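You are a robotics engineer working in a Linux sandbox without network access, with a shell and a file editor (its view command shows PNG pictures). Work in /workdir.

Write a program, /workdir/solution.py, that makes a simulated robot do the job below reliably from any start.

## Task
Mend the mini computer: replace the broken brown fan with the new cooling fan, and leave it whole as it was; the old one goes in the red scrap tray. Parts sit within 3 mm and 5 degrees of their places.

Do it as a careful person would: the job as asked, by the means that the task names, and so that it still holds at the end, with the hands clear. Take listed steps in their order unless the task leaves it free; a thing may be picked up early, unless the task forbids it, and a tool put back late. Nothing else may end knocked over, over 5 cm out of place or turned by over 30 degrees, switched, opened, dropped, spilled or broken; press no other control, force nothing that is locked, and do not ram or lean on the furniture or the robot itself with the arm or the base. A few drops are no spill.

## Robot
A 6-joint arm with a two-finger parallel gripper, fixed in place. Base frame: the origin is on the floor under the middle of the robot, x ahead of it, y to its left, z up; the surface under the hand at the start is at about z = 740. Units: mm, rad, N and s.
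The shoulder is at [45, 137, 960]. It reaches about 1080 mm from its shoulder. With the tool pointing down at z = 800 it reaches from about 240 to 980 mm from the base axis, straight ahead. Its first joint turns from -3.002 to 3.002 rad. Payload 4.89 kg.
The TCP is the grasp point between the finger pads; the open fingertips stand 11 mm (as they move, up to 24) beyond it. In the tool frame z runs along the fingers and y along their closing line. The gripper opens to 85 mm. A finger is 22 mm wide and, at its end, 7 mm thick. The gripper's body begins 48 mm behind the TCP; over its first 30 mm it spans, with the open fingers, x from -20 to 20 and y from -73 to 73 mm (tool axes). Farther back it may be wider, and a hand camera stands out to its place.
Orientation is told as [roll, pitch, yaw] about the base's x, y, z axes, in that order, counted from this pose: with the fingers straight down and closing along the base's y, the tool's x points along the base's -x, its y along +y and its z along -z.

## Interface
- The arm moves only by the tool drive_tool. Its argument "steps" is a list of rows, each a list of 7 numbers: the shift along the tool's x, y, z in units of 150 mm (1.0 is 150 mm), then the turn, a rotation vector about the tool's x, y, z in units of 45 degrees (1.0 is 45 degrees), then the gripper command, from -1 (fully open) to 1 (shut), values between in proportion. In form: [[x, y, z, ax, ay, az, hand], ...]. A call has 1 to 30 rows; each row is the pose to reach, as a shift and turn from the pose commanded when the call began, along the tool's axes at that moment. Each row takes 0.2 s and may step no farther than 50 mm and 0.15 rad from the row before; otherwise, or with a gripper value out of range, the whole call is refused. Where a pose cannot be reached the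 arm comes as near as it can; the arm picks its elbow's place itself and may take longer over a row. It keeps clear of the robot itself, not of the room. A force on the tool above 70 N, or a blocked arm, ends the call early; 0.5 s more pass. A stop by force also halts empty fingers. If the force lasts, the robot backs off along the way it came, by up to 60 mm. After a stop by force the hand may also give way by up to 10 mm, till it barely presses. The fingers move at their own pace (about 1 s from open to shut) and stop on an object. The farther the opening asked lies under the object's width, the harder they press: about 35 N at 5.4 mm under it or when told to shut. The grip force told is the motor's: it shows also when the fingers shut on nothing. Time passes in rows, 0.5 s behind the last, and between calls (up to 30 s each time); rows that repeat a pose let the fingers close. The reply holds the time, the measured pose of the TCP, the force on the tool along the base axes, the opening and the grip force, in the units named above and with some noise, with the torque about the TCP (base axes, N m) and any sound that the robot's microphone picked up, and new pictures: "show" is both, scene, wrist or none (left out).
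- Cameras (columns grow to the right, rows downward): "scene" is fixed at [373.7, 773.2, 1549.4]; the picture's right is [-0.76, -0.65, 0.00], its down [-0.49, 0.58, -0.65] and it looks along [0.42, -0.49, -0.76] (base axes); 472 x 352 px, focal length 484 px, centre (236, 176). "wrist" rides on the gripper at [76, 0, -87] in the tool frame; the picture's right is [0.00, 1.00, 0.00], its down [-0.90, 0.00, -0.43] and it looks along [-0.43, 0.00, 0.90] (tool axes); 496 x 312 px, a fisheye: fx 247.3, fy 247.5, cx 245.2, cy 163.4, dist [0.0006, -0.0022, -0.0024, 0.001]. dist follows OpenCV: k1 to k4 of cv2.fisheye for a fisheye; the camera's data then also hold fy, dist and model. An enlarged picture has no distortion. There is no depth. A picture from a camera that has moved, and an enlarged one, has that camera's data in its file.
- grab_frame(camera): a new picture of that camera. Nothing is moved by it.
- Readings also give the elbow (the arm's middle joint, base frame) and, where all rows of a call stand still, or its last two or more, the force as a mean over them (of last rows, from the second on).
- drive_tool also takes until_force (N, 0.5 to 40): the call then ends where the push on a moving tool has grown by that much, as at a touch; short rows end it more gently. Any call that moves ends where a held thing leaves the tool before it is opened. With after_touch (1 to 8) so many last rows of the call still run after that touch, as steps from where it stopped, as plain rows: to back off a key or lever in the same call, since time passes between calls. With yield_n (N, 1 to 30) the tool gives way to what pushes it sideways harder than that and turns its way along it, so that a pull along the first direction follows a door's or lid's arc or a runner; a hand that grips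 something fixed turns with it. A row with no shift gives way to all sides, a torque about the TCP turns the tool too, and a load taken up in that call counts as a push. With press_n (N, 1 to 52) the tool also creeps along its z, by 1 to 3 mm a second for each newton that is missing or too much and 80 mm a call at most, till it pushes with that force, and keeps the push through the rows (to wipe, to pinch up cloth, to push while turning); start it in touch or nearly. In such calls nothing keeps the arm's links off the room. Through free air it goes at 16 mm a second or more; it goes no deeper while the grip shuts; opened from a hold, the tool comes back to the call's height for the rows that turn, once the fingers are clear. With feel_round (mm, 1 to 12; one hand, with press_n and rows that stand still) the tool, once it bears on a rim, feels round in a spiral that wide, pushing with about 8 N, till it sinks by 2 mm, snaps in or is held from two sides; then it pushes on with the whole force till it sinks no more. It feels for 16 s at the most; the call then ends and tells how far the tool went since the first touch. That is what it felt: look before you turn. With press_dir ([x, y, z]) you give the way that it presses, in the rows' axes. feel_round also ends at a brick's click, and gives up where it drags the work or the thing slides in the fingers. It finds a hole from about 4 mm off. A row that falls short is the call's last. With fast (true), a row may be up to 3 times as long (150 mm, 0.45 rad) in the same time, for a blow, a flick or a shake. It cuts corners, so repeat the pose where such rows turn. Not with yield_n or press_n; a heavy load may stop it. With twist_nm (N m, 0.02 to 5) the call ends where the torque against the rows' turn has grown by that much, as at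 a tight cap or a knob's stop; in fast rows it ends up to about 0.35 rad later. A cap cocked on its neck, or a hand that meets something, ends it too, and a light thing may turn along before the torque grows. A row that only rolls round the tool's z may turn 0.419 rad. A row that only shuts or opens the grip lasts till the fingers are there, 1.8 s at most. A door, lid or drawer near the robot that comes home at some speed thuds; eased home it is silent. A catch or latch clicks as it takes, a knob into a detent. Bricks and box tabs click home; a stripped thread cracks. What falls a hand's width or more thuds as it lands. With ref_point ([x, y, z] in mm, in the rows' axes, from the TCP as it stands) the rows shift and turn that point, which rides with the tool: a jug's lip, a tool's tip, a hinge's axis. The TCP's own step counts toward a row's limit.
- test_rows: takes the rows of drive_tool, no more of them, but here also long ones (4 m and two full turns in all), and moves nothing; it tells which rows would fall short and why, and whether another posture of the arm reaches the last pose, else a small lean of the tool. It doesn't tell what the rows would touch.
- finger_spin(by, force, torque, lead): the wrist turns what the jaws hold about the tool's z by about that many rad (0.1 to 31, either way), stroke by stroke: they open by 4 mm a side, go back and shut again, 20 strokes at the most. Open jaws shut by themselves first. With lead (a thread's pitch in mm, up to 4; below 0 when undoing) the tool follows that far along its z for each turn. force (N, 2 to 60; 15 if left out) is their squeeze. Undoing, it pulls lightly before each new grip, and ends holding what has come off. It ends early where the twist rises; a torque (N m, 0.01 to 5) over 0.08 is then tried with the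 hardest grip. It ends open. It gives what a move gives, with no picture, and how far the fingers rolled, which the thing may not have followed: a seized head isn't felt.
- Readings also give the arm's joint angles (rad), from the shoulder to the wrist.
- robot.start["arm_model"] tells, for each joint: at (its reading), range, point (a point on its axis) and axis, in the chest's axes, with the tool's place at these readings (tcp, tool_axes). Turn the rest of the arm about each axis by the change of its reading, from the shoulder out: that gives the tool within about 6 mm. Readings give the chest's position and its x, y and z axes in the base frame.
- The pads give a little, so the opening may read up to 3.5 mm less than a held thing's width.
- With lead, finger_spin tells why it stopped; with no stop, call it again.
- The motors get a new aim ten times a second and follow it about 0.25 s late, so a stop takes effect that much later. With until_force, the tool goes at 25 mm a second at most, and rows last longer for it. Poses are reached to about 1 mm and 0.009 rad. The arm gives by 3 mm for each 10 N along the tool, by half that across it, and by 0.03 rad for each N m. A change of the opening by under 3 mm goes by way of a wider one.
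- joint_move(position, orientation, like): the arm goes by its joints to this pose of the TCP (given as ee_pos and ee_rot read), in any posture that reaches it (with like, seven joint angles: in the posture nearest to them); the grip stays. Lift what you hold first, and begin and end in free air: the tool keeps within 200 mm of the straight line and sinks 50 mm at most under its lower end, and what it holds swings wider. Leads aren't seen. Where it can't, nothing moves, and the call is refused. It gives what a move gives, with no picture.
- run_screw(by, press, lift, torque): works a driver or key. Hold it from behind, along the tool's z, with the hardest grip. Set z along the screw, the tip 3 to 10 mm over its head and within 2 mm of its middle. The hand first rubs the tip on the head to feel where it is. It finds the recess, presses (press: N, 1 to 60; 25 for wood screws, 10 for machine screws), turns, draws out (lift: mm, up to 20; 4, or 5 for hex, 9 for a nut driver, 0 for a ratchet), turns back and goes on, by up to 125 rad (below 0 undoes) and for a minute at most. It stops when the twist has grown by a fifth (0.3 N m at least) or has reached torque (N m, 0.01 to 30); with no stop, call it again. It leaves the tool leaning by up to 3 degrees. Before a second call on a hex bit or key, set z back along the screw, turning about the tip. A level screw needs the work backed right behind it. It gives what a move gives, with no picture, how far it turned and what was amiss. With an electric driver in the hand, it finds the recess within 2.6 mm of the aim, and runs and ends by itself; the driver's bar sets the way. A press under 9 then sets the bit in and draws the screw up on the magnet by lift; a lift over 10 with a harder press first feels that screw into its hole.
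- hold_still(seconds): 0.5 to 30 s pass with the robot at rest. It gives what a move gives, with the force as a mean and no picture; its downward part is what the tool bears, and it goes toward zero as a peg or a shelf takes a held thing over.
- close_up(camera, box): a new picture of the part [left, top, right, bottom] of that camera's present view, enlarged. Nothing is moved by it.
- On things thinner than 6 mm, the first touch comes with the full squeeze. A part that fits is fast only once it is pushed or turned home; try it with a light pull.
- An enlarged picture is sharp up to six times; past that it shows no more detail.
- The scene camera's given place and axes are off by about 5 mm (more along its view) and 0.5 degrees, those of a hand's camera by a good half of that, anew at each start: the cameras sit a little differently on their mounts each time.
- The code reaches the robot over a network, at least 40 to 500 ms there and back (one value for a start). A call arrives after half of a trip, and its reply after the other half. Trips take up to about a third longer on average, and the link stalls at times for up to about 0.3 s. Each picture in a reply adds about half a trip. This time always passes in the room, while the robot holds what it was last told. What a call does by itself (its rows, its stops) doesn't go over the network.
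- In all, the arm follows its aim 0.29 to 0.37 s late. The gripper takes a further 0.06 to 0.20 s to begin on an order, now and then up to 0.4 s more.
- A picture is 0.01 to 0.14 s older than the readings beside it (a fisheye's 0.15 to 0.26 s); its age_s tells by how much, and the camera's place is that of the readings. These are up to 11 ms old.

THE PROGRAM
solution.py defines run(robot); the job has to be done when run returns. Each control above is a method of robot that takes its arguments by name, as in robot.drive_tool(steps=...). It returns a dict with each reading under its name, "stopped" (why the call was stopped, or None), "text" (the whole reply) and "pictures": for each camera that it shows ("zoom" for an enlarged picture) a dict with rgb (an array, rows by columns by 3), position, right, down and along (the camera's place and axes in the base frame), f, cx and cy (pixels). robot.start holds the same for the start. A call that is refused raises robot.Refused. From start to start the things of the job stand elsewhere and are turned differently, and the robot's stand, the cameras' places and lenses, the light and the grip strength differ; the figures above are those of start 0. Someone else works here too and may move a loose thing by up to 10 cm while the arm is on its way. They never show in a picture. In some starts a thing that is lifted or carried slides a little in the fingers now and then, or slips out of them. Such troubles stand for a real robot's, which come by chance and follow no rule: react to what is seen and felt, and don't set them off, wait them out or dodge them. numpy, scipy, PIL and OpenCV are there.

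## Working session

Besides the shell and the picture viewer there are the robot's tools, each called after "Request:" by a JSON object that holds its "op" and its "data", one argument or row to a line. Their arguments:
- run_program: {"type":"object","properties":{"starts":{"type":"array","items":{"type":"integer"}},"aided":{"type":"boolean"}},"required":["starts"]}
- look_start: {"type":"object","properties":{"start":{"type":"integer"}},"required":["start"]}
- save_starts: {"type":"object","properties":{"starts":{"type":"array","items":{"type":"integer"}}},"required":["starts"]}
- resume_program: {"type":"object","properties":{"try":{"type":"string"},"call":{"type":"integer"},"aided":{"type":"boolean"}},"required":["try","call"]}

Start 0 reads:
time: 0.0
ee_pos: [528.8, 185.6, 1097.1]
ee_rot: [0.0, 0.0, 0.0]
wrist_force: [-0.7, 0.8, 0.0]
moment: [-0.02, 0.06, -0.02]
opening: 85.0
grasp_force: 0.0
joint angles: [0.108, -0.007, 0.0, 1.696, 1.688, 1.571, 0.108]
elbow: [55.6, 5.7, 1382.5]
chest position: [0.2, 0.0, 960.0]
chest axes: [[1.0, 0.0, 0.0], [0.0, 1.0, 0.0], [0.0, 0.0, 1.0]]
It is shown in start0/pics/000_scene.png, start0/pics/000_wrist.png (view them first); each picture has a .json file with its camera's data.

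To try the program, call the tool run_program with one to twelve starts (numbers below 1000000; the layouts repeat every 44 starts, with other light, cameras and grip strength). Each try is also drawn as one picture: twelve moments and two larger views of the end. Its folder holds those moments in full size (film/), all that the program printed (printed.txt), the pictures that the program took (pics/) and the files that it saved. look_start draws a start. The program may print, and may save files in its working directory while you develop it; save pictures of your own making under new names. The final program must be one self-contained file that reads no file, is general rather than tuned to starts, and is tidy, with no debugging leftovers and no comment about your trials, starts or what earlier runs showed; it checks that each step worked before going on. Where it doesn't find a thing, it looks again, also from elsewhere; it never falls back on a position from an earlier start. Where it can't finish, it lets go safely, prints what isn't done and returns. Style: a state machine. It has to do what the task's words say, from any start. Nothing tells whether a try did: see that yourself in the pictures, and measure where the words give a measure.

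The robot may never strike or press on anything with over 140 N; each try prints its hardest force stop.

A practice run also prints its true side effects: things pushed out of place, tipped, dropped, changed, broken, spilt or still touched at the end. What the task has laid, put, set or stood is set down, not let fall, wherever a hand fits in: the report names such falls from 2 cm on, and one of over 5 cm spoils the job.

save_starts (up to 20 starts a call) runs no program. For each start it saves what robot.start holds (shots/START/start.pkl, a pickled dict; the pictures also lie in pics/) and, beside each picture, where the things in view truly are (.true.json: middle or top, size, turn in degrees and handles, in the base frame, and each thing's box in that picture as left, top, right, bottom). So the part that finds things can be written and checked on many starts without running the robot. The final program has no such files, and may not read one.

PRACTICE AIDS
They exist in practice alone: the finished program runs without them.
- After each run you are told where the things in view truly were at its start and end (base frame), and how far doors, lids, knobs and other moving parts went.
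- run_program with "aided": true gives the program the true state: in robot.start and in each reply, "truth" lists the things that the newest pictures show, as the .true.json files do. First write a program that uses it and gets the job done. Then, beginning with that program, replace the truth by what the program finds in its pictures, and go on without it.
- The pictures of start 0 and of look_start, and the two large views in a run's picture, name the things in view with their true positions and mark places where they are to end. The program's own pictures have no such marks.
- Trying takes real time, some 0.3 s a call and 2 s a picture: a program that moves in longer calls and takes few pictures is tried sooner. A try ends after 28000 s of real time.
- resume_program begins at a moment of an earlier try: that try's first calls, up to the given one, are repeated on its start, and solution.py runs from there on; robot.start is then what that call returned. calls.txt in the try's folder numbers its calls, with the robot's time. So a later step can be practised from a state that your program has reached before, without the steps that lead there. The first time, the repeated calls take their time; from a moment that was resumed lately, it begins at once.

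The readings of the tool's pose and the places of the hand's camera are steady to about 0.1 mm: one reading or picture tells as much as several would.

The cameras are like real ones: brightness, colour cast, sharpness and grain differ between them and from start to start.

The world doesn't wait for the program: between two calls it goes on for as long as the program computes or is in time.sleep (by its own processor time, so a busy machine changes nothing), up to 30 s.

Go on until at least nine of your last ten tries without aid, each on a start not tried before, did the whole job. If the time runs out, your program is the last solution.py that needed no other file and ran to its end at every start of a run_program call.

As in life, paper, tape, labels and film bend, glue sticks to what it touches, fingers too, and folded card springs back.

```bash
cd /workdir; ls -laR . | head -50; cat start0/pics/*.json; nproc; free -g; python3 -c "import cv2, scipy, numpy; print(cv2.__version__, scipy.__version__, numpy.__version__)"
```

```text
.:
total 16
drwxr-xr-x  4 agent agent 4096 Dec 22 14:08 .
drwxr-xr-x 22 root  root  4096 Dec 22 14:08 ..
drwxr-xr-x  2 agent agent 4096 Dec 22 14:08 pics
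drwxr-xr-x  3 agent agent 4096 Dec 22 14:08 start0

./pics:
total 8
drwxr-xr-x 2 agent agent 4096 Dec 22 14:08 .
drwxr-xr-x 4 agent agent 4096 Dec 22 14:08 ..

./start0:
total 12
drwxr-xr-x 3 agent agent 4096 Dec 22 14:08 .
drwxr-xr-x 4 agent agent 4096 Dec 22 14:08 ..
drwxr-xr-x 2 agent agent 4096 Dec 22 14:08 pics

./start0/pics:
total 412
drwxr-xr-x 2 agent agent   4096 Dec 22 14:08 .
drwxr-xr-x 3 agent agent   4096 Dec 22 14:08 ..
-rw-r--r-- 1 agent agent    196 Jan  1  1970 000_scene.json
-rw-r--r-- 1 agent agent 219982 Jan  1  1970 000_scene.png
-rw-r--r-- 1 agent agent    268 Jan  1  1970 000_wrist.json
-rw-r--r-- 1 agent agent 183663 Jan  1  1970 000_wrist.png
{"position": [373.7, 773.2, 1549.4], "right": [-0.7618, -0.6478, 0.0], "down": [-0.4949, 0.5821, -0.6452], "along": [0.4179, -0.4915, -0.764], "f": 483.6, "cx": 236.0, "cy": 176.0, "age_s": 0.046}{"position": [453.2, 185.7, 1184.2], "right": [0.0008, 1.0, 0.0006], "down": [0.9027, -0.001, 0.4304], "along": [0.4304, 0.0002, -0.9027], "f": 247.3, "cx": 245.2, "cy": 163.4, "fy": 247.5, "dist": [0.0006, -0.0022, -0.0024, 0.001], "model": "fisheye", "age_s": 0.186}2
               total        used        free      shared  buff/cache   available
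Mem:               3           0           3           0           0           3
Swap:              0           0           0
4.12.0 1.16.1 2.3.5
```

View /workdir/start0/pics/000_scene.png

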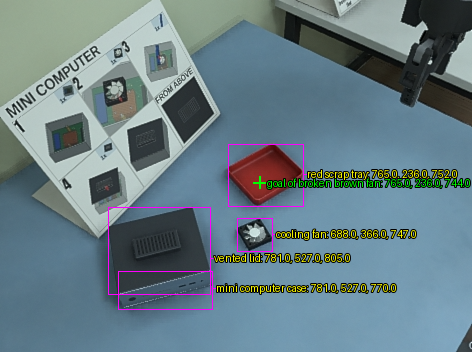

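View /workdir/start0/pics/000_wrist.png

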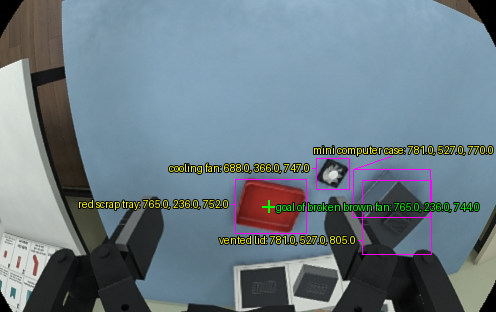

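Request:
{"op": "save_starts", "data": {
  "starts": [0,1,2,3,4,5,6,7,8,9,10,11,12,13,14,15,16,17,18,19]
}}

```text
shots/0: start.pkl, pics/000_scene.true.json, pics/000_wrist.true.json
shots/1: start.pkl, pics/000_scene.true.json, pics/000_wrist.true.json
shots/2: start.pkl, pics/000_scene.true.json, pics/000_wrist.true.json
shots/3: start.pkl, pics/000_scene.true.json, pics/000_wrist.true.json
shots/4: start.pkl, pics/000_scene.true.json, pics/000_wrist.true.json
shots/5: start.pkl, pics/000_scene.true.json, pics/000_wrist.true.json
shots/6: start.pkl, pics/000_scene.true.json, pics/000_wrist.true.json
shots/7: start.pkl, pics/000_scene.true.json, pics/000_wrist.true.json
shots/8: start.pkl, pics/000_scene.true.json, pics/000_wrist.true.json
shots/9: start.pkl, pics/000_scene.true.json, pics/000_wrist.true.json
shots/10: start.pkl, pics/000_scene.true.json, pics/000_wrist.true.json
shots/11: start.pkl, pics/000_scene.true.json, pics/000_wrist.true.json
shots/12: start.pkl, pics/000_scene.true.json, pics/000_wrist.true.json
shots/13: start.pkl, pics/000_scene.true.json, pics/000_wrist.true.json
shots/14: start.pkl, pics/000_scene.true.json, pics/000_wrist.true.json
shots/15: start.pkl, pics/000_scene.true.json, pics/000_wrist.true.json
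shots/16: start.pkl, pics/000_scene.true.json, pics/000_wrist.true.json
shots/17: start.pkl, pics/000_scene.true.json, pics/000_wrist.true.json
shots/18: start.pkl, pics/000_scene.true.json, pics/000_wrist.true.json
shots/19: start.pkl, pics/000_scene.true.json, pics/000_wrist.true.json
```

```bash
cd /workdir; ls shots/0 shots/0/pics; cat shots/0/pics/000_scene.true.json; echo; cat shots/0/pics/000_wrist.true.json; echo; python3 -c "
import pickle
s=pickle.load(open('shots/0/start.pkl','rb'))
for k,v in s.items():
    if k=='pictures':
        for c,p in v.items(): print(c,{a:(b if a!='rgb' else b.shape) for a,b in p.items()})
    else: print(k,v)
"
```

```text
shots/0:
pics
start.pkl

shots/0/pics:
000_scene.json
000_scene.png
000_scene.true.json
000_wrist.json
000_wrist.png
000_wrist.true.json
{"time_s": 0.0, "things": [{"name": "mini computer case", "centre": [781.0, 527.0, 770.0], "size": [160.0, 140.0, 60.0], "yaw": -123.0, "tilt": 0, "foot_top_z": [740.0, 800.0], "box": [118, 271, 212, 309]}, {"name": "cooling fan", "centre": [688.0, 366.0, 747.0], "size": [50.0, 50.0, 15.0], "yaw": -113.0, "tilt": 0, "foot_top_z": [740.0, 755.0], "box": [237, 218, 272, 251]}, {"name": "vented lid", "centre": [781.0, 527.0, 805.0], "size": [160.0, 140.0, 24.0], "yaw": -123.0, "tilt": 0, "foot_top_z": [793.0, 817.0], "box": [108, 207, 210, 294]}, {"name": "red scrap tray", "top": [765.0, 236.0, 744.0], "size": [120.0, 100.0], "yaw": 76.0}, {"name": "red scrap tray", "centre": [765.0, 236.0, 752.0], "size": [130.0, 110.0, 25.0], "yaw": 76.0, "tilt": 0, "foot_top_z": [740.0, 765.0], "box": [228, 144, 303, 206]}]}
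{"time_s": 0.0, "things": [{"name": "mini computer case", "centre": [781.0, 527.0, 770.0], "size": [160.0, 140.0, 60.0], "yaw": -123.0, "tilt": 0, "foot_top_z": [740.0, 800.0], "box": [353, 169, 430, 217]}, {"name": "cooling fan", "centre": [688.0, 366.0, 747.0], "size": [50.0, 50.0, 15.0], "yaw": -113.0, "tilt": 0, "foot_top_z": [740.0, 755.0], "box": [316, 158, 349, 189]}, {"name": "vented lid", "centre": [781.0, 527.0, 805.0], "size": [160.0, 140.0, 24.0], "yaw": -123.0, "tilt": 0, "foot_top_z": [793.0, 817.0], "box": [362, 180, 431, 254]}, {"name": "red scrap tray", "top": [765.0, 236.0, 744.0], "size": [120.0, 100.0], "yaw": 76.0}, {"name": "red scrap tray", "centre": [765.0, 236.0, 752.0], "size": [130.0, 110.0, 25.0], "yaw": 76.0, "tilt": 0, "foot_top_z": [740.0, 765.0], "box": [235, 179, 306, 233]}]}
stopped None
text time: 0.0
ee_pos: [528.8, 185.6, 1097.1]
ee_rot: [0.0, 0.0, 0.0]
wrist_force: [-0.7, 0.8, 0.0]
moment: [-0.02, 0.06, -0.02]
opening: 85.0
grasp_force: 0.0
joint angles: [0.108, -0.007, 0.0, 1.696, 1.688, 1.571, 0.108]
elbow: [55.6, 5.7, 1382.5]
chest position: [0.2, 0.0, 960.0]
chest axes: [[1.0, 0.0, 0.0], [0.0, 1.0, 0.0], [0.0, 0.0, 1.0]]
time 0.0
ee_pos [528.8, 185.6, 1097.1]
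ee_rot [0.0, 0.0, 0.0]
wrist_force [-0.7, 0.8, 0.0]
moment [-0.02, 0.06, -0.02]
opening 85.0
grasp_force 0.0
joint angles [0.108, -0.007, 0.0, 1.696, 1.688, 1.571, 0.108]
elbow [55.6, 5.7, 1382.5]
chest position [0.2, 0.0, 960.0]
chest axes [[1.0, 0.0, 0.0], [0.0, 1.0, 0.0], [0.0, 0.0, 1.0]]
scene {'position': array([ 373.7,  773.2, 1549.4]), 'right': array([-0.7618, -0.6478,  0.    ]), 'down': array([-0.4949,  0.5821, -0.6452]), 'along': array([ 0.4179, -0.4915, -0.764 ]), 'f': 483.6, 'cx': 236.0, 'cy': 176.0, 'age_s': 0.046, 'rgb': (352, 472, 3)}
wrist {'position': array([ 453.2,  185.7, 1184.2]), 'right': array([8.e-04, 1.e+00, 6.e-04]), 'down': array([ 0.9027, -0.001 ,  0.4304]), 'along': array([ 4.304e-01,  2.000e-04, -9.027e-01]), 'f': 247.3, 'cx': 245.2, 'cy': 163.4, 'fy': 247.5, 'dist': array([ 0.0006, -0.0022, -0.0024,  0.001 ]), 'model': 'fisheye', 'age_s': 0.186, 'rgb': (312, 496, 3)}
arm_model {'at': [0.10804, -0.00768, 0.0, 1.69611, 1.68843, 1.5708, 0.10804], 'range': [[-2.96706, 2.96706], [-1.65806, 1.95477], [0.0, 0.0], [0.03491, 2.86234], [-1.15192, 4.76475], [-2.96706, 2.96706], [-3.05433, 3.05433]], 'point': [[60.0, 0.0, 0.0], [45.1, 137.2, 0.0], [45.1, 137.2, 0.0], [56.0, 6.6, 425.0], [443.0, 48.5, 379.0], [429.3, 174.8, 379.0], [528.7, 185.6, 279.0]], 'axis': [[0.0, 0.0, 1.0], [-0.1077, 0.9942, 0.0], [0.0, 0.0, 0.0], [-0.1077, 0.9942, 0.0], [0.1077, -0.9942, 0.0], [-0.9942, -0.1077, 0.0], [0.0, 0.0, -1.0]], 'slides': [False, False, False, False, False, False, False], 'tcp': [528.7, 185.6, 136.9], 'tool_axes': [[-1.0, 0.0, 0.0], [0.0, 1.0, 0.0], [0.0, 0.0, -1.0]]}
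```

Request:
{"op": "save_starts", "data": {
  "starts": [20,21,22,23,24,25,26,27,28,29,30,31,32,33,34,35,36,37,38,39]
}}

```text
shots/20: start.pkl, pics/000_scene.true.json, pics/000_wrist.true.json
shots/21: start.pkl, pics/000_scene.true.json, pics/000_wrist.true.json
shots/22: start.pkl, pics/000_scene.true.json, pics/000_wrist.true.json
shots/23: start.pkl, pics/000_scene.true.json, pics/000_wrist.true.json
shots/24: start.pkl, pics/000_scene.true.json, pics/000_wrist.true.json
shots/25: start.pkl, pics/000_scene.true.json, pics/000_wrist.true.json
shots/26: start.pkl, pics/000_scene.true.json, pics/000_wrist.true.json
shots/27: start.pkl, pics/000_scene.true.json, pics/000_wrist.true.json
shots/28: start.pkl, pics/000_scene.true.json, pics/000_wrist.true.json
shots/29: start.pkl, pics/000_scene.true.json, pics/000_wrist.true.json
shots/30: start.pkl, pics/000_scene.true.json, pics/000_wrist.true.json
shots/31: start.pkl, pics/000_scene.true.json, pics/000_wrist.true.json
shots/32: start.pkl, pics/000_scene.true.json, pics/000_wrist.true.json
shots/33: start.pkl, pics/000_scene.true.json, pics/000_wrist.true.json
shots/34: start.pkl, pics/000_scene.true.json, pics/000_wrist.true.json
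shots/35: start.pkl, pics/000_scene.true.json, pics/000_wrist.true.json
shots/36: start.pkl, pics/000_scene.true.json, pics/000_wrist.true.json
shots/37: start.pkl, pics/000_scene.true.json, pics/000_wrist.true.json
shots/38: start.pkl, pics/000_scene.true.json, pics/000_wrist.true.json
shots/39: start.pkl, pics/000_scene.true.json, pics/000_wrist.true.json
```

Request:
{"op": "save_starts", "data": {
  "starts": [40,41,42,43,44,45,46,47]
}}

```text
shots/40: start.pkl, pics/000_scene.true.json, pics/000_wrist.true.json
shots/41: start.pkl, pics/000_scene.true.json, pics/000_wrist.true.json
shots/42: start.pkl, pics/000_scene.true.json, pics/000_wrist.true.json
shots/43: start.pkl, pics/000_scene.true.json, pics/000_wrist.true.json
shots/44: start.pkl, pics/000_scene.true.json, pics/000_wrist.true.json
shots/45: start.pkl, pics/000_scene.true.json, pics/000_wrist.true.json
shots/46: start.pkl, pics/000_scene.true.json, pics/000_wrist.true.json
shots/47: start.pkl, pics/000_scene.true.json, pics/000_wrist.true.json
```

```bash
cd /workdir; mkdir -p dev; cat > dev/mont.py <<'E'
import pickle,json,numpy as np,cv2
for g in range(3):
    ims=[]
    for i in range(g*16,g*16+16):
        s=pickle.load(open(f'shots/{i}/start.pkl','rb'))
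        im=s['pictures']['scene']['rgb'][:,:,::-1].copy()
        im=cv2.resize(im,(472,352))
        cv2.putText(im,str(i),(5,20),0,0.7,(0,255,255),2)
        ims.append(im)
    cv2.imwrite(f'dev/m{g}.png',np.vstack([np.hstack(ims[r*4:r*4+4]) for r in range(4)]))
for i in range(48):
    s=pickle.load(open(f'shots/{i}/start.pkl','rb'))
    T={}
    for c in ('scene','wrist'):
        for t in json.load(open(f'shots/{i}/pics/000_{c}.true.json'))['things']:
            if 'centre' in t: T[t['name']]=t
    print(i,s['ee_pos'],s['ee_rot'],s['chest position'],[round(x) for x in s['pictures']['scene']['position']],' | '.join(f"{n[:8]} {[round(x) for x in t['centre']]} {t['yaw']:.0f} {[round(x) for x in t['size']]}" for n,t in sorted(T.items())))
E
python3 dev/mont.py
```

```text
0 [528.8, 185.6, 1097.1] [0.0, 0.0, 0.0] [0.2, 0.0, 960.0] [374, 773, 1549] cooling  [688, 366, 747] -113 [50, 50, 15] | mini com [781, 527, 770] -123 [160, 140, 60] | red scra [765, 236, 752] 76 [130, 110, 25] | vented l [781, 527, 805] -123 [160, 140, 24]
1 [238.8, 579.5, 1010.0] [0.0, -0.001, 0.0] [-0.1, -0.0, 960.0] [340, 960, 1603] cooling  [675, 477, 747] -67 [50, 50, 15] | mini com [699, 642, 770] -110 [160, 140, 60] | vented l [699, 642, 805] -110 [160, 140, 24]
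2 [571.8, 163.5, 1059.0] [0.0, 0.0, 0.0] [0.1, 0.1, 960.0] [346, 848, 1544] cooling  [586, 267, 747] 97 [50, 50, 15] | mini com [544, 437, 770] -36 [160, 140, 60] | red scra [775, 346, 752] -78 [130, 110, 25] | vented l [544, 437, 805] -36 [160, 140, 24]
3 [341.8, 450.5, 1015.4] [0.0, 0.0, 0.002] [0.0, -0.1, 960.0] [412, 1036, 1503] cooling  [669, 430, 747] 39 [50, 50, 15] | mini com [602, 616, 770] -134 [160, 140, 60] | red scra [610, 267, 752] -122 [130, 110, 25] | vented l [602, 616, 805] -134 [160, 140, 24]
4 [293.1, 505.0, 1046.6] [0.0, 0.0, 0.0] [0.0, -0.1, 959.9] [476, 971, 1565] cooling  [509, 232, 747] 58 [50, 50, 15] | mini com [649, 488, 770] -117 [160, 140, 60] | vented l [649, 488, 805] -117 [160, 140, 24]
5 [318.4, 474.6, 1059.8] [0.0, 0.0, 0.0] [-0.0, -0.0, 960.2] [278, 1348, 1703] cooling  [778, 353, 747] -58 [50, 50, 15] | mini com [658, 525, 770] -147 [160, 140, 60] | vented l [658, 525, 805] -147 [160, 140, 24]
6 [558.7, -45.3, 1084.6] [0.0, 0.0, 0.0] [0.1, -0.1, 960.0] [424, 788, 1590] cooling  [527, 382, 747] 16 [50, 50, 15] | mini com [703, 490, 770] -165 [160, 140, 60] | red scra [669, 197, 752] 71 [130, 110, 25] | vented l [703, 490, 805] -165 [160, 140, 24]
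7 [230.2, 481.9, 1041.7] [0.0, 0.0, 0.0] [0.0, 0.0, 959.8] [407, 986, 1537] cooling  [732, 369, 747] -168 [50, 50, 15] | mini com [702, 540, 770] -38 [160, 140, 60] | vented l [702, 540, 805] -38 [160, 140, 24]
8 [263.5, 548.8, 1028.0] [0.0, 0.0, 0.0] [0.1, -0.1, 959.7] [255, 921, 1551] cooling  [743, 436, 747] -52 [50, 50, 15] | mini com [523, 478, 770] -92 [160, 140, 60] | vented l [523, 478, 805] -92 [160, 140, 24]
9 [520.5, 172.9, 1060.6] [0.0, 0.0, 0.0] [-0.1, -0.0, 960.1] [138, 920, 1518] cooling  [533, 400, 747] 80 [50, 50, 15] | mini com [495, 573, 770] -115 [160, 140, 60] | vented l [495, 573, 805] -115 [160, 140, 24]
10 [359.0, 369.3, 1061.7] [0.0, 0.0, 0.0] [0.1, 0.0, 959.9] [353, 826, 1572] cooling  [679, 294, 747] 175 [50, 50, 15] | mini com [809, 525, 770] -70 [160, 140, 60] | vented l [809, 525, 805] -70 [160, 140, 24]
11 [379.0, 468.2, 1071.5] [0.0, 0.0, 0.0] [-0.2, -0.0, 959.9] [346, -180, 1396] cooling  [754, 349, 747] 157 [50, 50, 15] | mini com [694, 551, 770] -38 [160, 140, 60] | vented l [694, 551, 805] -38 [160, 140, 24]
12 [303.8, 551.0, 1044.2] [0.0, 0.0, 0.0] [-0.1, 0.0, 959.8] [343, 796, 1556] cooling  [645, 301, 747] -162 [50, 50, 15] | mini com [718, 487, 770] -95 [160, 140, 60] | vented l [718, 487, 805] -95 [160, 140, 24]
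13 [381.5, 351.8, 1064.1] [0.0, 0.0, 0.0] [-0.1, 0.3, 959.9] [195, 852, 1497] cooling  [749, 249, 747] -32 [50, 50, 15] | mini com [606, 492, 770] -87 [160, 140, 60] | red scra [591, 275, 752] -34 [130, 110, 25] | vented l [606, 492, 805] -87 [160, 140, 24]
14 [432.4, 422.8, 1019.2] [0.0, 0.0, 0.0] [-0.0, 0.0, 960.1] [594, -281, 1480] cooling  [615, 217, 747] -94 [50, 50, 15] | mini com [701, 413, 770] -3 [160, 140, 60] | vented l [701, 413, 805] -3 [160, 140, 24]
15 [181.7, 498.3, 994.3] [0.0, 0.0, 0.0] [0.1, 0.1, 959.9] [185, 949, 1905] cooling  [683, 244, 747] -136 [50, 50, 15] | mini com [765, 461, 770] -64 [160, 140, 60] | vented l [765, 461, 805] -64 [160, 140, 24]
16 [396.5, 329.4, 1014.7] [0.0, 0.0, 0.0] [-0.1, -0.1, 959.9] [386, -5, 1556] cooling  [655, 210, 747] -124 [50, 50, 15] | mini com [629, 474, 770] -97 [160, 140, 60] | vented l [629, 474, 805] -97 [160, 140, 24]
17 [102.6, 497.0, 1090.1] [0.0, 0.0, 0.0] [0.0, 0.2, 960.1] [293, 1138, 1507] cooling  [679, 444, 747] 95 [50, 50, 15] | mini com [664, 681, 770] -59 [160, 140, 60] | vented l [664, 681, 805] -59 [160, 140, 24]
18 [433.4, 299.1, 1087.3] [0.0, 0.0, 0.0] [0.1, 0.1, 960.1] [425, 840, 1556] cooling  [731, 302, 747] -3 [50, 50, 15] | mini com [723, 507, 770] -52 [160, 140, 60] | vented l [723, 507, 805] -52 [160, 140, 24]
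19 [553.5, 87.1, 1028.0] [0.0, 0.0, 0.0] [-0.0, -0.2, 960.1] [158, 890, 1891] cooling  [762, 429, 747] -98 [50, 50, 15] | mini com [608, 441, 770] -118 [160, 140, 60] | red scra [877, 203, 752] -124 [130, 110, 25] | vented l [608, 441, 805] -118 [160, 140, 24]
20 [397.7, 484.9, 994.6] [0.0, 0.0, 0.0] [0.1, -0.2, 960.0] [185, -334, 1683] cooling  [743, 268, 747] 148 [50, 50, 15] | mini com [732, 546, 770] -40 [160, 140, 60] | red scra [573, 279, 752] 9 [130, 110, 25] | vented l [732, 546, 805] -40 [160, 140, 24]
21 [147.9, 453.7, 1074.8] [0.0, 0.0, 0.0] [0.1, 0.2, 960.1] [223, 954, 1545] cooling  [508, 309, 747] -56 [50, 50, 15] | mini com [720, 427, 770] -141 [160, 140, 60] | vented l [720, 427, 805] -141 [160, 140, 24]
22 [433.1, -100.4, 1006.8] [0.0, 0.0, 0.0] [0.0, 0.0, 959.9] [1126, 670, 1855] cooling  [888, -199, 747] 85 [50, 50, 15] | mini com [818, 67, 770] -163 [160, 140, 60] | red scra [717, -174, 752] -156 [130, 110, 25] | vented l [818, 67, 805] -163 [160, 140, 24]
23 [348.1, 269.9, 1085.1] [0.0, 0.0, 0.0] [-0.0, -0.0, 959.9] [436, 1011, 1367] cooling  [718, 319, 747] -81 [50, 50, 15] | mini com [573, 471, 770] -82 [160, 140, 60] | red scra [621, 173, 752] -98 [130, 110, 25] | vented l [573, 471, 805] -82 [160, 140, 24]
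24 [627.0, 27.7, 1076.2] [0.0, -0.002, 0.0] [0.1, -0.1, 960.1] [356, 1040, 1420] cooling  [653, 454, 747] 67 [50, 50, 15] | mini com [703, 641, 770] -64 [160, 140, 60] | red scra [596, 267, 752] -122 [130, 110, 25] | vented l [703, 641, 805] -64 [160, 140, 24]
25 [609.5, 171.3, 1003.7] [0.0, 0.0, 0.0] [0.1, -0.1, 959.9] [287, 907, 1842] cooling  [720, 417, 747] -82 [50, 50, 15] | mini com [723, 575, 770] -79 [160, 140, 60] | red scra [774, 198, 752] -85 [130, 110, 25] | vented l [723, 575, 805] -79 [160, 140, 24]
26 [147.4, 511.9, 1084.3] [0.0, 0.0, 0.0] [0.1, -0.1, 959.9] [467, 1172, 1424] cooling  [650, 315, 747] -157 [50, 50, 15] | mini com [599, 487, 770] -148 [160, 140, 60] | vented l [599, 487, 805] -148 [160, 140, 24]
27 [256.4, 382.9, 992.4] [0.0, 0.0, 0.0] [-0.1, 0.0, 959.9] [299, -95, 1641] cooling  [621, 562, 747] 147 [50, 50, 15] | mini com [766, 413, 770] -108 [160, 140, 60] | vented l [766, 413, 805] -108 [160, 140, 24]
28 [541.2, 146.6, 1071.4] [0.0, 0.0, 0.0] [-0.0, -0.1, 960.0] [938, 637, 1394] cooling  [749, -137, 747] 124 [50, 50, 15] | mini com [913, -27, 770] -131 [160, 140, 60] | vented l [913, -27, 805] -131 [160, 140, 24]
29 [543.8, -62.6, 1096.8] [0.0, 0.0, 0.0] [-0.1, -0.2, 960.0] [451, 866, 1670] cooling  [715, 316, 747] 119 [50, 50, 15] | mini com [577, 497, 770] -150 [160, 140, 60] | vented l [577, 497, 805] -150 [160, 140, 24]
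30 [529.9, 170.2, 1040.1] [0.0, 0.0, 0.0] [0.1, 0.1, 960.0] [218, 692, 1540] cooling  [686, 209, 747] -161 [50, 50, 15] | mini com [747, 378, 770] -61 [160, 140, 60] | red scra [718, 47, 752] -127 [130, 110, 25] | vented l [747, 378, 805] -61 [160, 140, 24]
31 [520.2, -88.0, 1046.2] [0.0, 0.0, 0.0] [-0.0, -0.0, 960.0] [274, 705, 1640] cooling  [763, 261, 747] 90 [50, 50, 15] | mini com [550, 435, 770] -40 [160, 140, 60] | red scra [629, 131, 752] -54 [130, 110, 25] | vented l [550, 435, 805] -40 [160, 140, 24]
32 [521.6, 204.7, 1038.7] [0.0, 0.0, 0.0] [-0.1, -0.0, 959.9] [185, 808, 1503] cooling  [645, 340, 747] 153 [50, 50, 15] | mini com [617, 540, 770] -70 [160, 140, 60] | red scra [710, 196, 752] -80 [130, 110, 25] | vented l [617, 540, 805] -70 [160, 140, 24]
33 [132.6, 605.8, 1078.4] [0.0, 0.0, 0.0] [-0.1, -0.0, 960.1] [336, 1393, 1896] cooling  [766, 478, 747] 166 [50, 50, 15] | mini com [604, 620, 770] -97 [160, 140, 60] | vented l [604, 620, 805] -97 [160, 140, 24]
34 [363.9, 332.5, 1093.7] [0.0, 0.0, 0.0] [0.1, -0.2, 960.1] [-17, 981, 1756] cooling  [724, 374, 747] 100 [50, 50, 15] | mini com [640, 602, 770] -95 [160, 140, 60] | red scra [590, 393, 752] -23 [130, 110, 25] | vented l [640, 602, 805] -95 [160, 140, 24]
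35 [559.2, -40.7, 1073.6] [0.0, 0.0, 0.0] [-0.1, -0.0, 960.2] [422, 670, 1611] cooling  [636, 359, 747] 16 [50, 50, 15] | mini com [779, 432, 770] -90 [160, 140, 60] | red scra [717, 151, 752] -102 [130, 110, 25] | vented l [779, 432, 805] -90 [160, 140, 24]
36 [559.6, 30.9, 1057.2] [0.0, 0.0, 0.0] [-0.1, -0.0, 960.0] [287, 816, 1455] cooling  [664, 285, 747] 94 [50, 50, 15] | mini com [612, 443, 770] -134 [160, 140, 60] | red scra [825, 133, 752] -54 [130, 110, 25] | vented l [612, 443, 805] -134 [160, 140, 24]
37 [429.1, 403.9, 1073.9] [0.0, 0.0, 0.0] [0.1, 0.2, 960.1] [-592, 776, 1595] cooling  [380, 501, 747] 122 [50, 50, 15] | mini com [337, 791, 770] -45 [160, 140, 60] | red scra [520, 624, 752] -116 [130, 110, 25] | vented l [337, 791, 805] -45 [160, 140, 24]
38 [393.0, 282.5, 1025.4] [0.0, 0.002, 0.0] [-0.0, 0.0, 959.8] [77, 1164, 1609] cooling  [676, 255, 747] 72 [50, 50, 15] | mini com [779, 474, 770] -142 [160, 140, 60] | vented l [779, 474, 805] -142 [160, 140, 24]
39 [559.4, 229.2, 1051.8] [0.0, 0.0, 0.0] [0.1, -0.0, 960.2] [265, 789, 1489] cooling  [697, 372, 747] -99 [50, 50, 15] | mini com [615, 520, 770] -64 [160, 140, 60] | red scra [755, 158, 752] -67 [130, 110, 25] | vented l [615, 520, 805] -64 [160, 140, 24]
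40 [488.8, 422.0, 1088.9] [0.0, 0.0, 0.0] [0.0, 0.1, 960.0] [482, 959, 1450] cooling  [641, 273, 747] -48 [50, 50, 15] | mini com [682, 493, 770] -122 [160, 140, 60] | vented l [682, 493, 805] -122 [160, 140, 24]
41 [584.2, 82.4, 1029.8] [0.0, 0.0, 0.0] [-0.1, 0.1, 959.8] [416, 849, 1590] cooling  [641, 405, 747] -37 [50, 50, 15] | mini com [656, 615, 770] -109 [160, 140, 60] | red scra [688, 234, 752] -165 [130, 110, 25] | vented l [656, 615, 805] -109 [160, 140, 24]
42 [199.7, 406.5, 1016.6] [0.0, 0.0, 0.0] [0.1, 0.1, 960.0] [625, 1006, 1550] cooling  [727, 344, 747] 14 [50, 50, 15] | mini com [659, 527, 770] -51 [160, 140, 60] | vented l [659, 527, 805] -51 [160, 140, 24]
43 [495.8, -64.6, 989.9] [0.0, 0.0, 0.0] [-0.1, -0.1, 960.0] [206, 685, 1533] cooling  [687, 357, 747] 80 [50, 50, 15] | mini com [769, 568, 770] -36 [160, 140, 60] | vented l [769, 568, 805] -36 [160, 140, 24]
44 [625.2, 128.2, 1096.7] [0.0, 0.0, 0.0] [0.1, 0.1, 960.0] [477, 838, 1527] cooling  [688, 366, 747] -113 [50, 50, 15] | mini com [781, 527, 770] -123 [160, 140, 60] | red scra [765, 236, 752] 76 [130, 110, 25] | vented l [781, 527, 805] -123 [160, 140, 24]
45 [272.6, 444.4, 1003.8] [0.0, 0.0, 0.0] [-0.0, -0.2, 959.8] [251, 994, 1511] cooling  [675, 477, 747] -67 [50, 50, 15] | mini com [699, 642, 770] -110 [160, 140, 60] | vented l [699, 642, 805] -110 [160, 140, 24]
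46 [121.3, 436.2, 1064.2] [0.0, 0.0, 0.0] [-0.1, -0.0, 960.1] [82, -217, 1370] cooling  [586, 267, 747] 97 [50, 50, 15] | mini com [544, 437, 770] -36 [160, 140, 60] | vented l [544, 437, 805] -36 [160, 140, 24]
47 [593.6, 108.1, 1045.3] [0.0, 0.0, 0.0] [0.0, -0.1, 960.0] [277, 1013, 1464] cooling  [669, 430, 747] 39 [50, 50, 15] | mini com [602, 616, 770] -134 [160, 140, 60] | red scra [610, 267, 752] -122 [130, 110, 25] | vented l [602, 616, 805] -134 [160, 140, 24]
```

View /workdir/dev/m0.png

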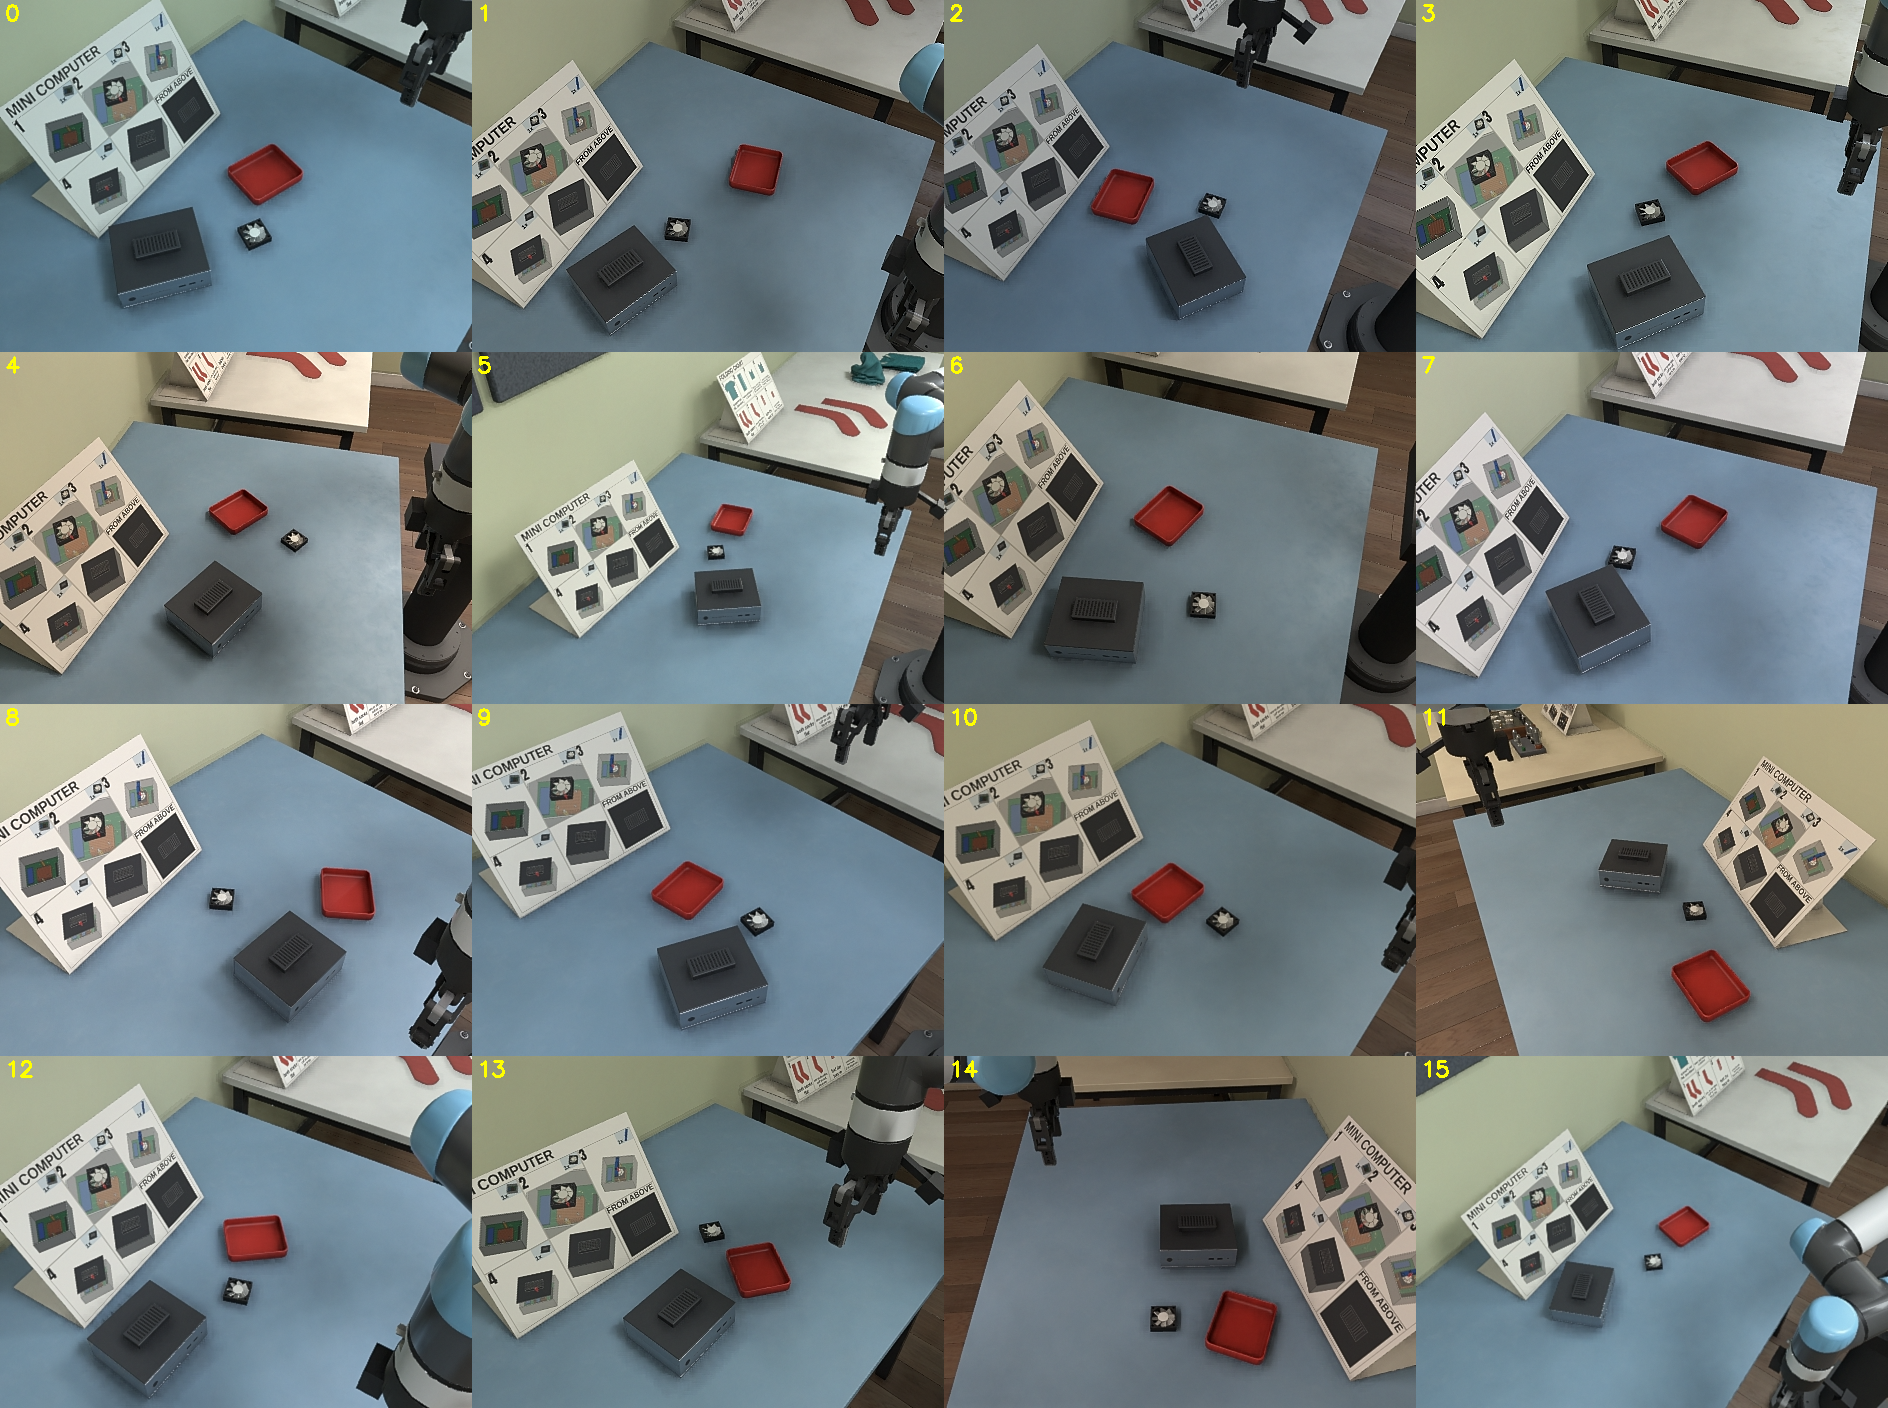

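View /workdir/dev/m1.png

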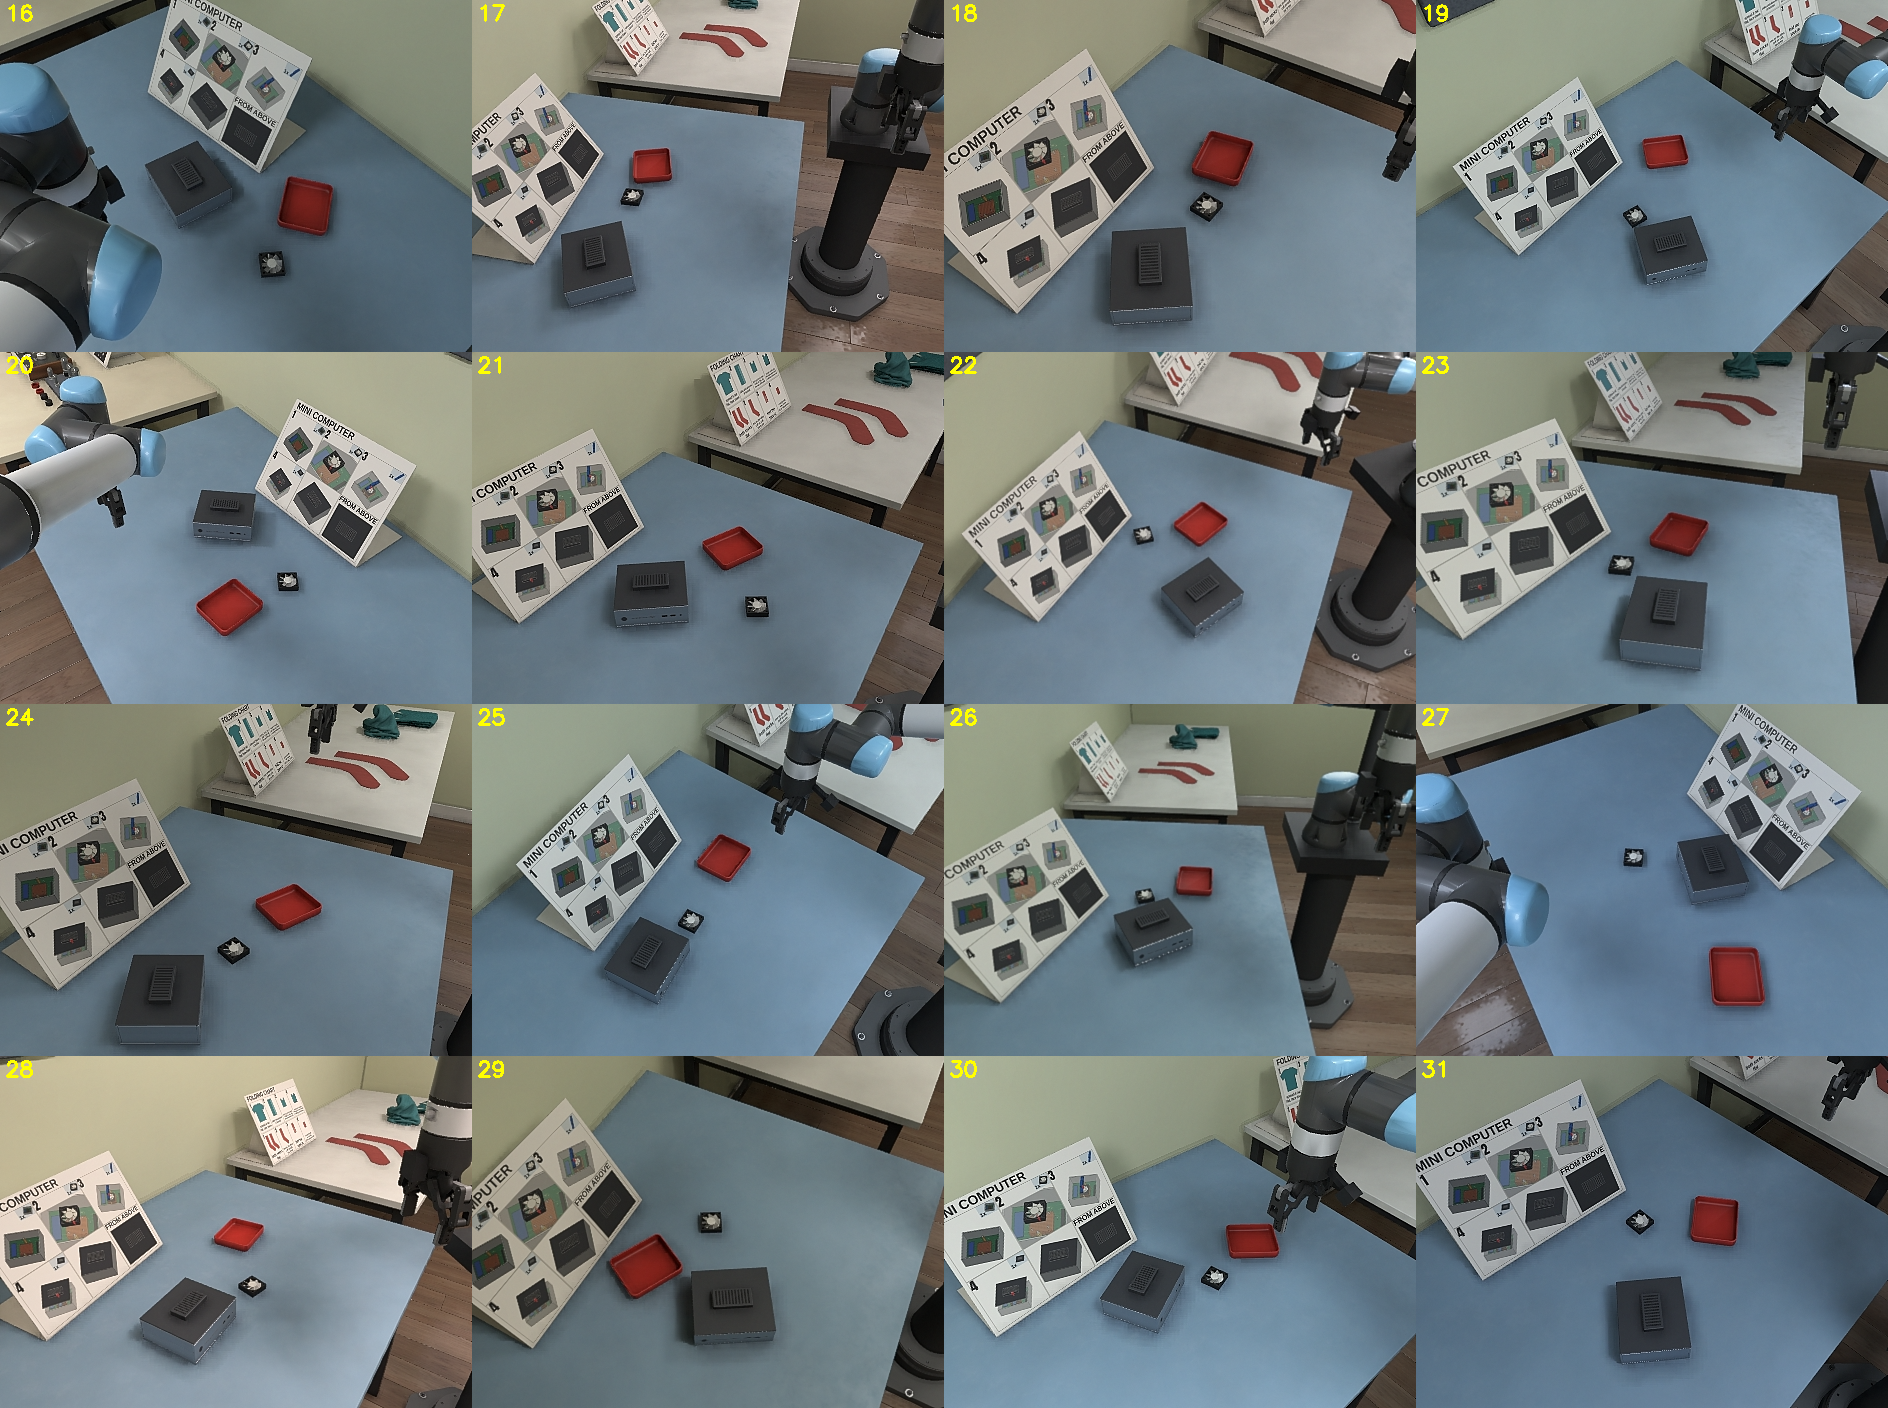

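View /workdir/dev/m2.png

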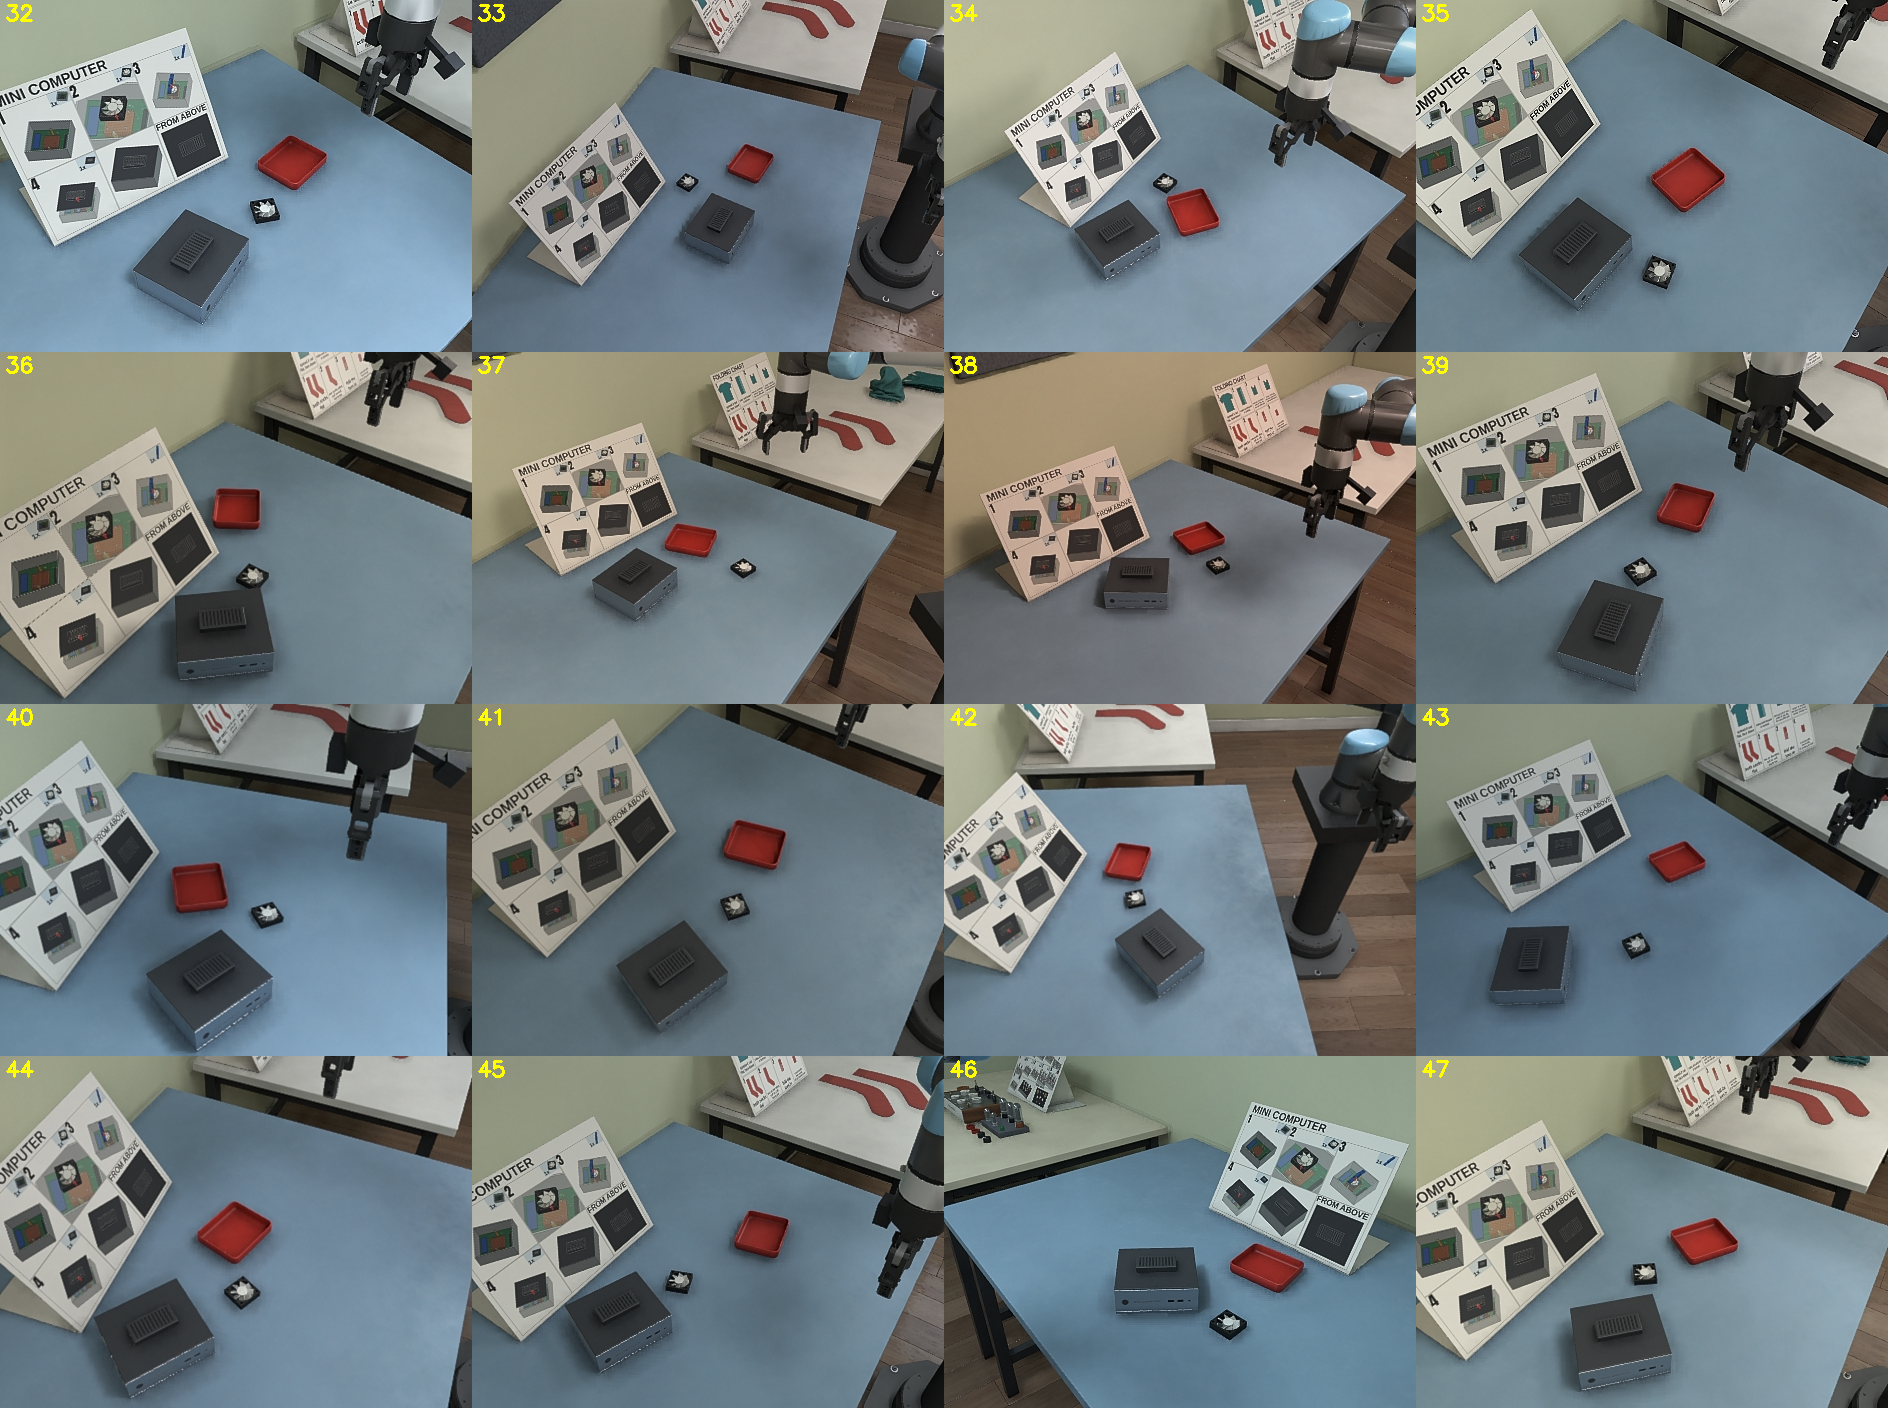

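```bash
cd /workdir; cat > solution.py <<'E'
import numpy as np
def run(robot):
    print(robot.start.get('truth'))
    for box in ([0,0,240,240],[30,90,110,180],[70,40,160,135],[130,0,200,90],[70,135,140,215],[115,105,180,180],[150,70,215,145],[100,200,220,315],[225,210,285,260]):
        r=robot.close_up(camera='scene',box=box)
        print(r['text'])
        print({k:(v if k!='rgb' else v.shape) for k,v in r['pictures']['zoom'].items()})
    print(r.keys())
E
```

```text
(no output)
```

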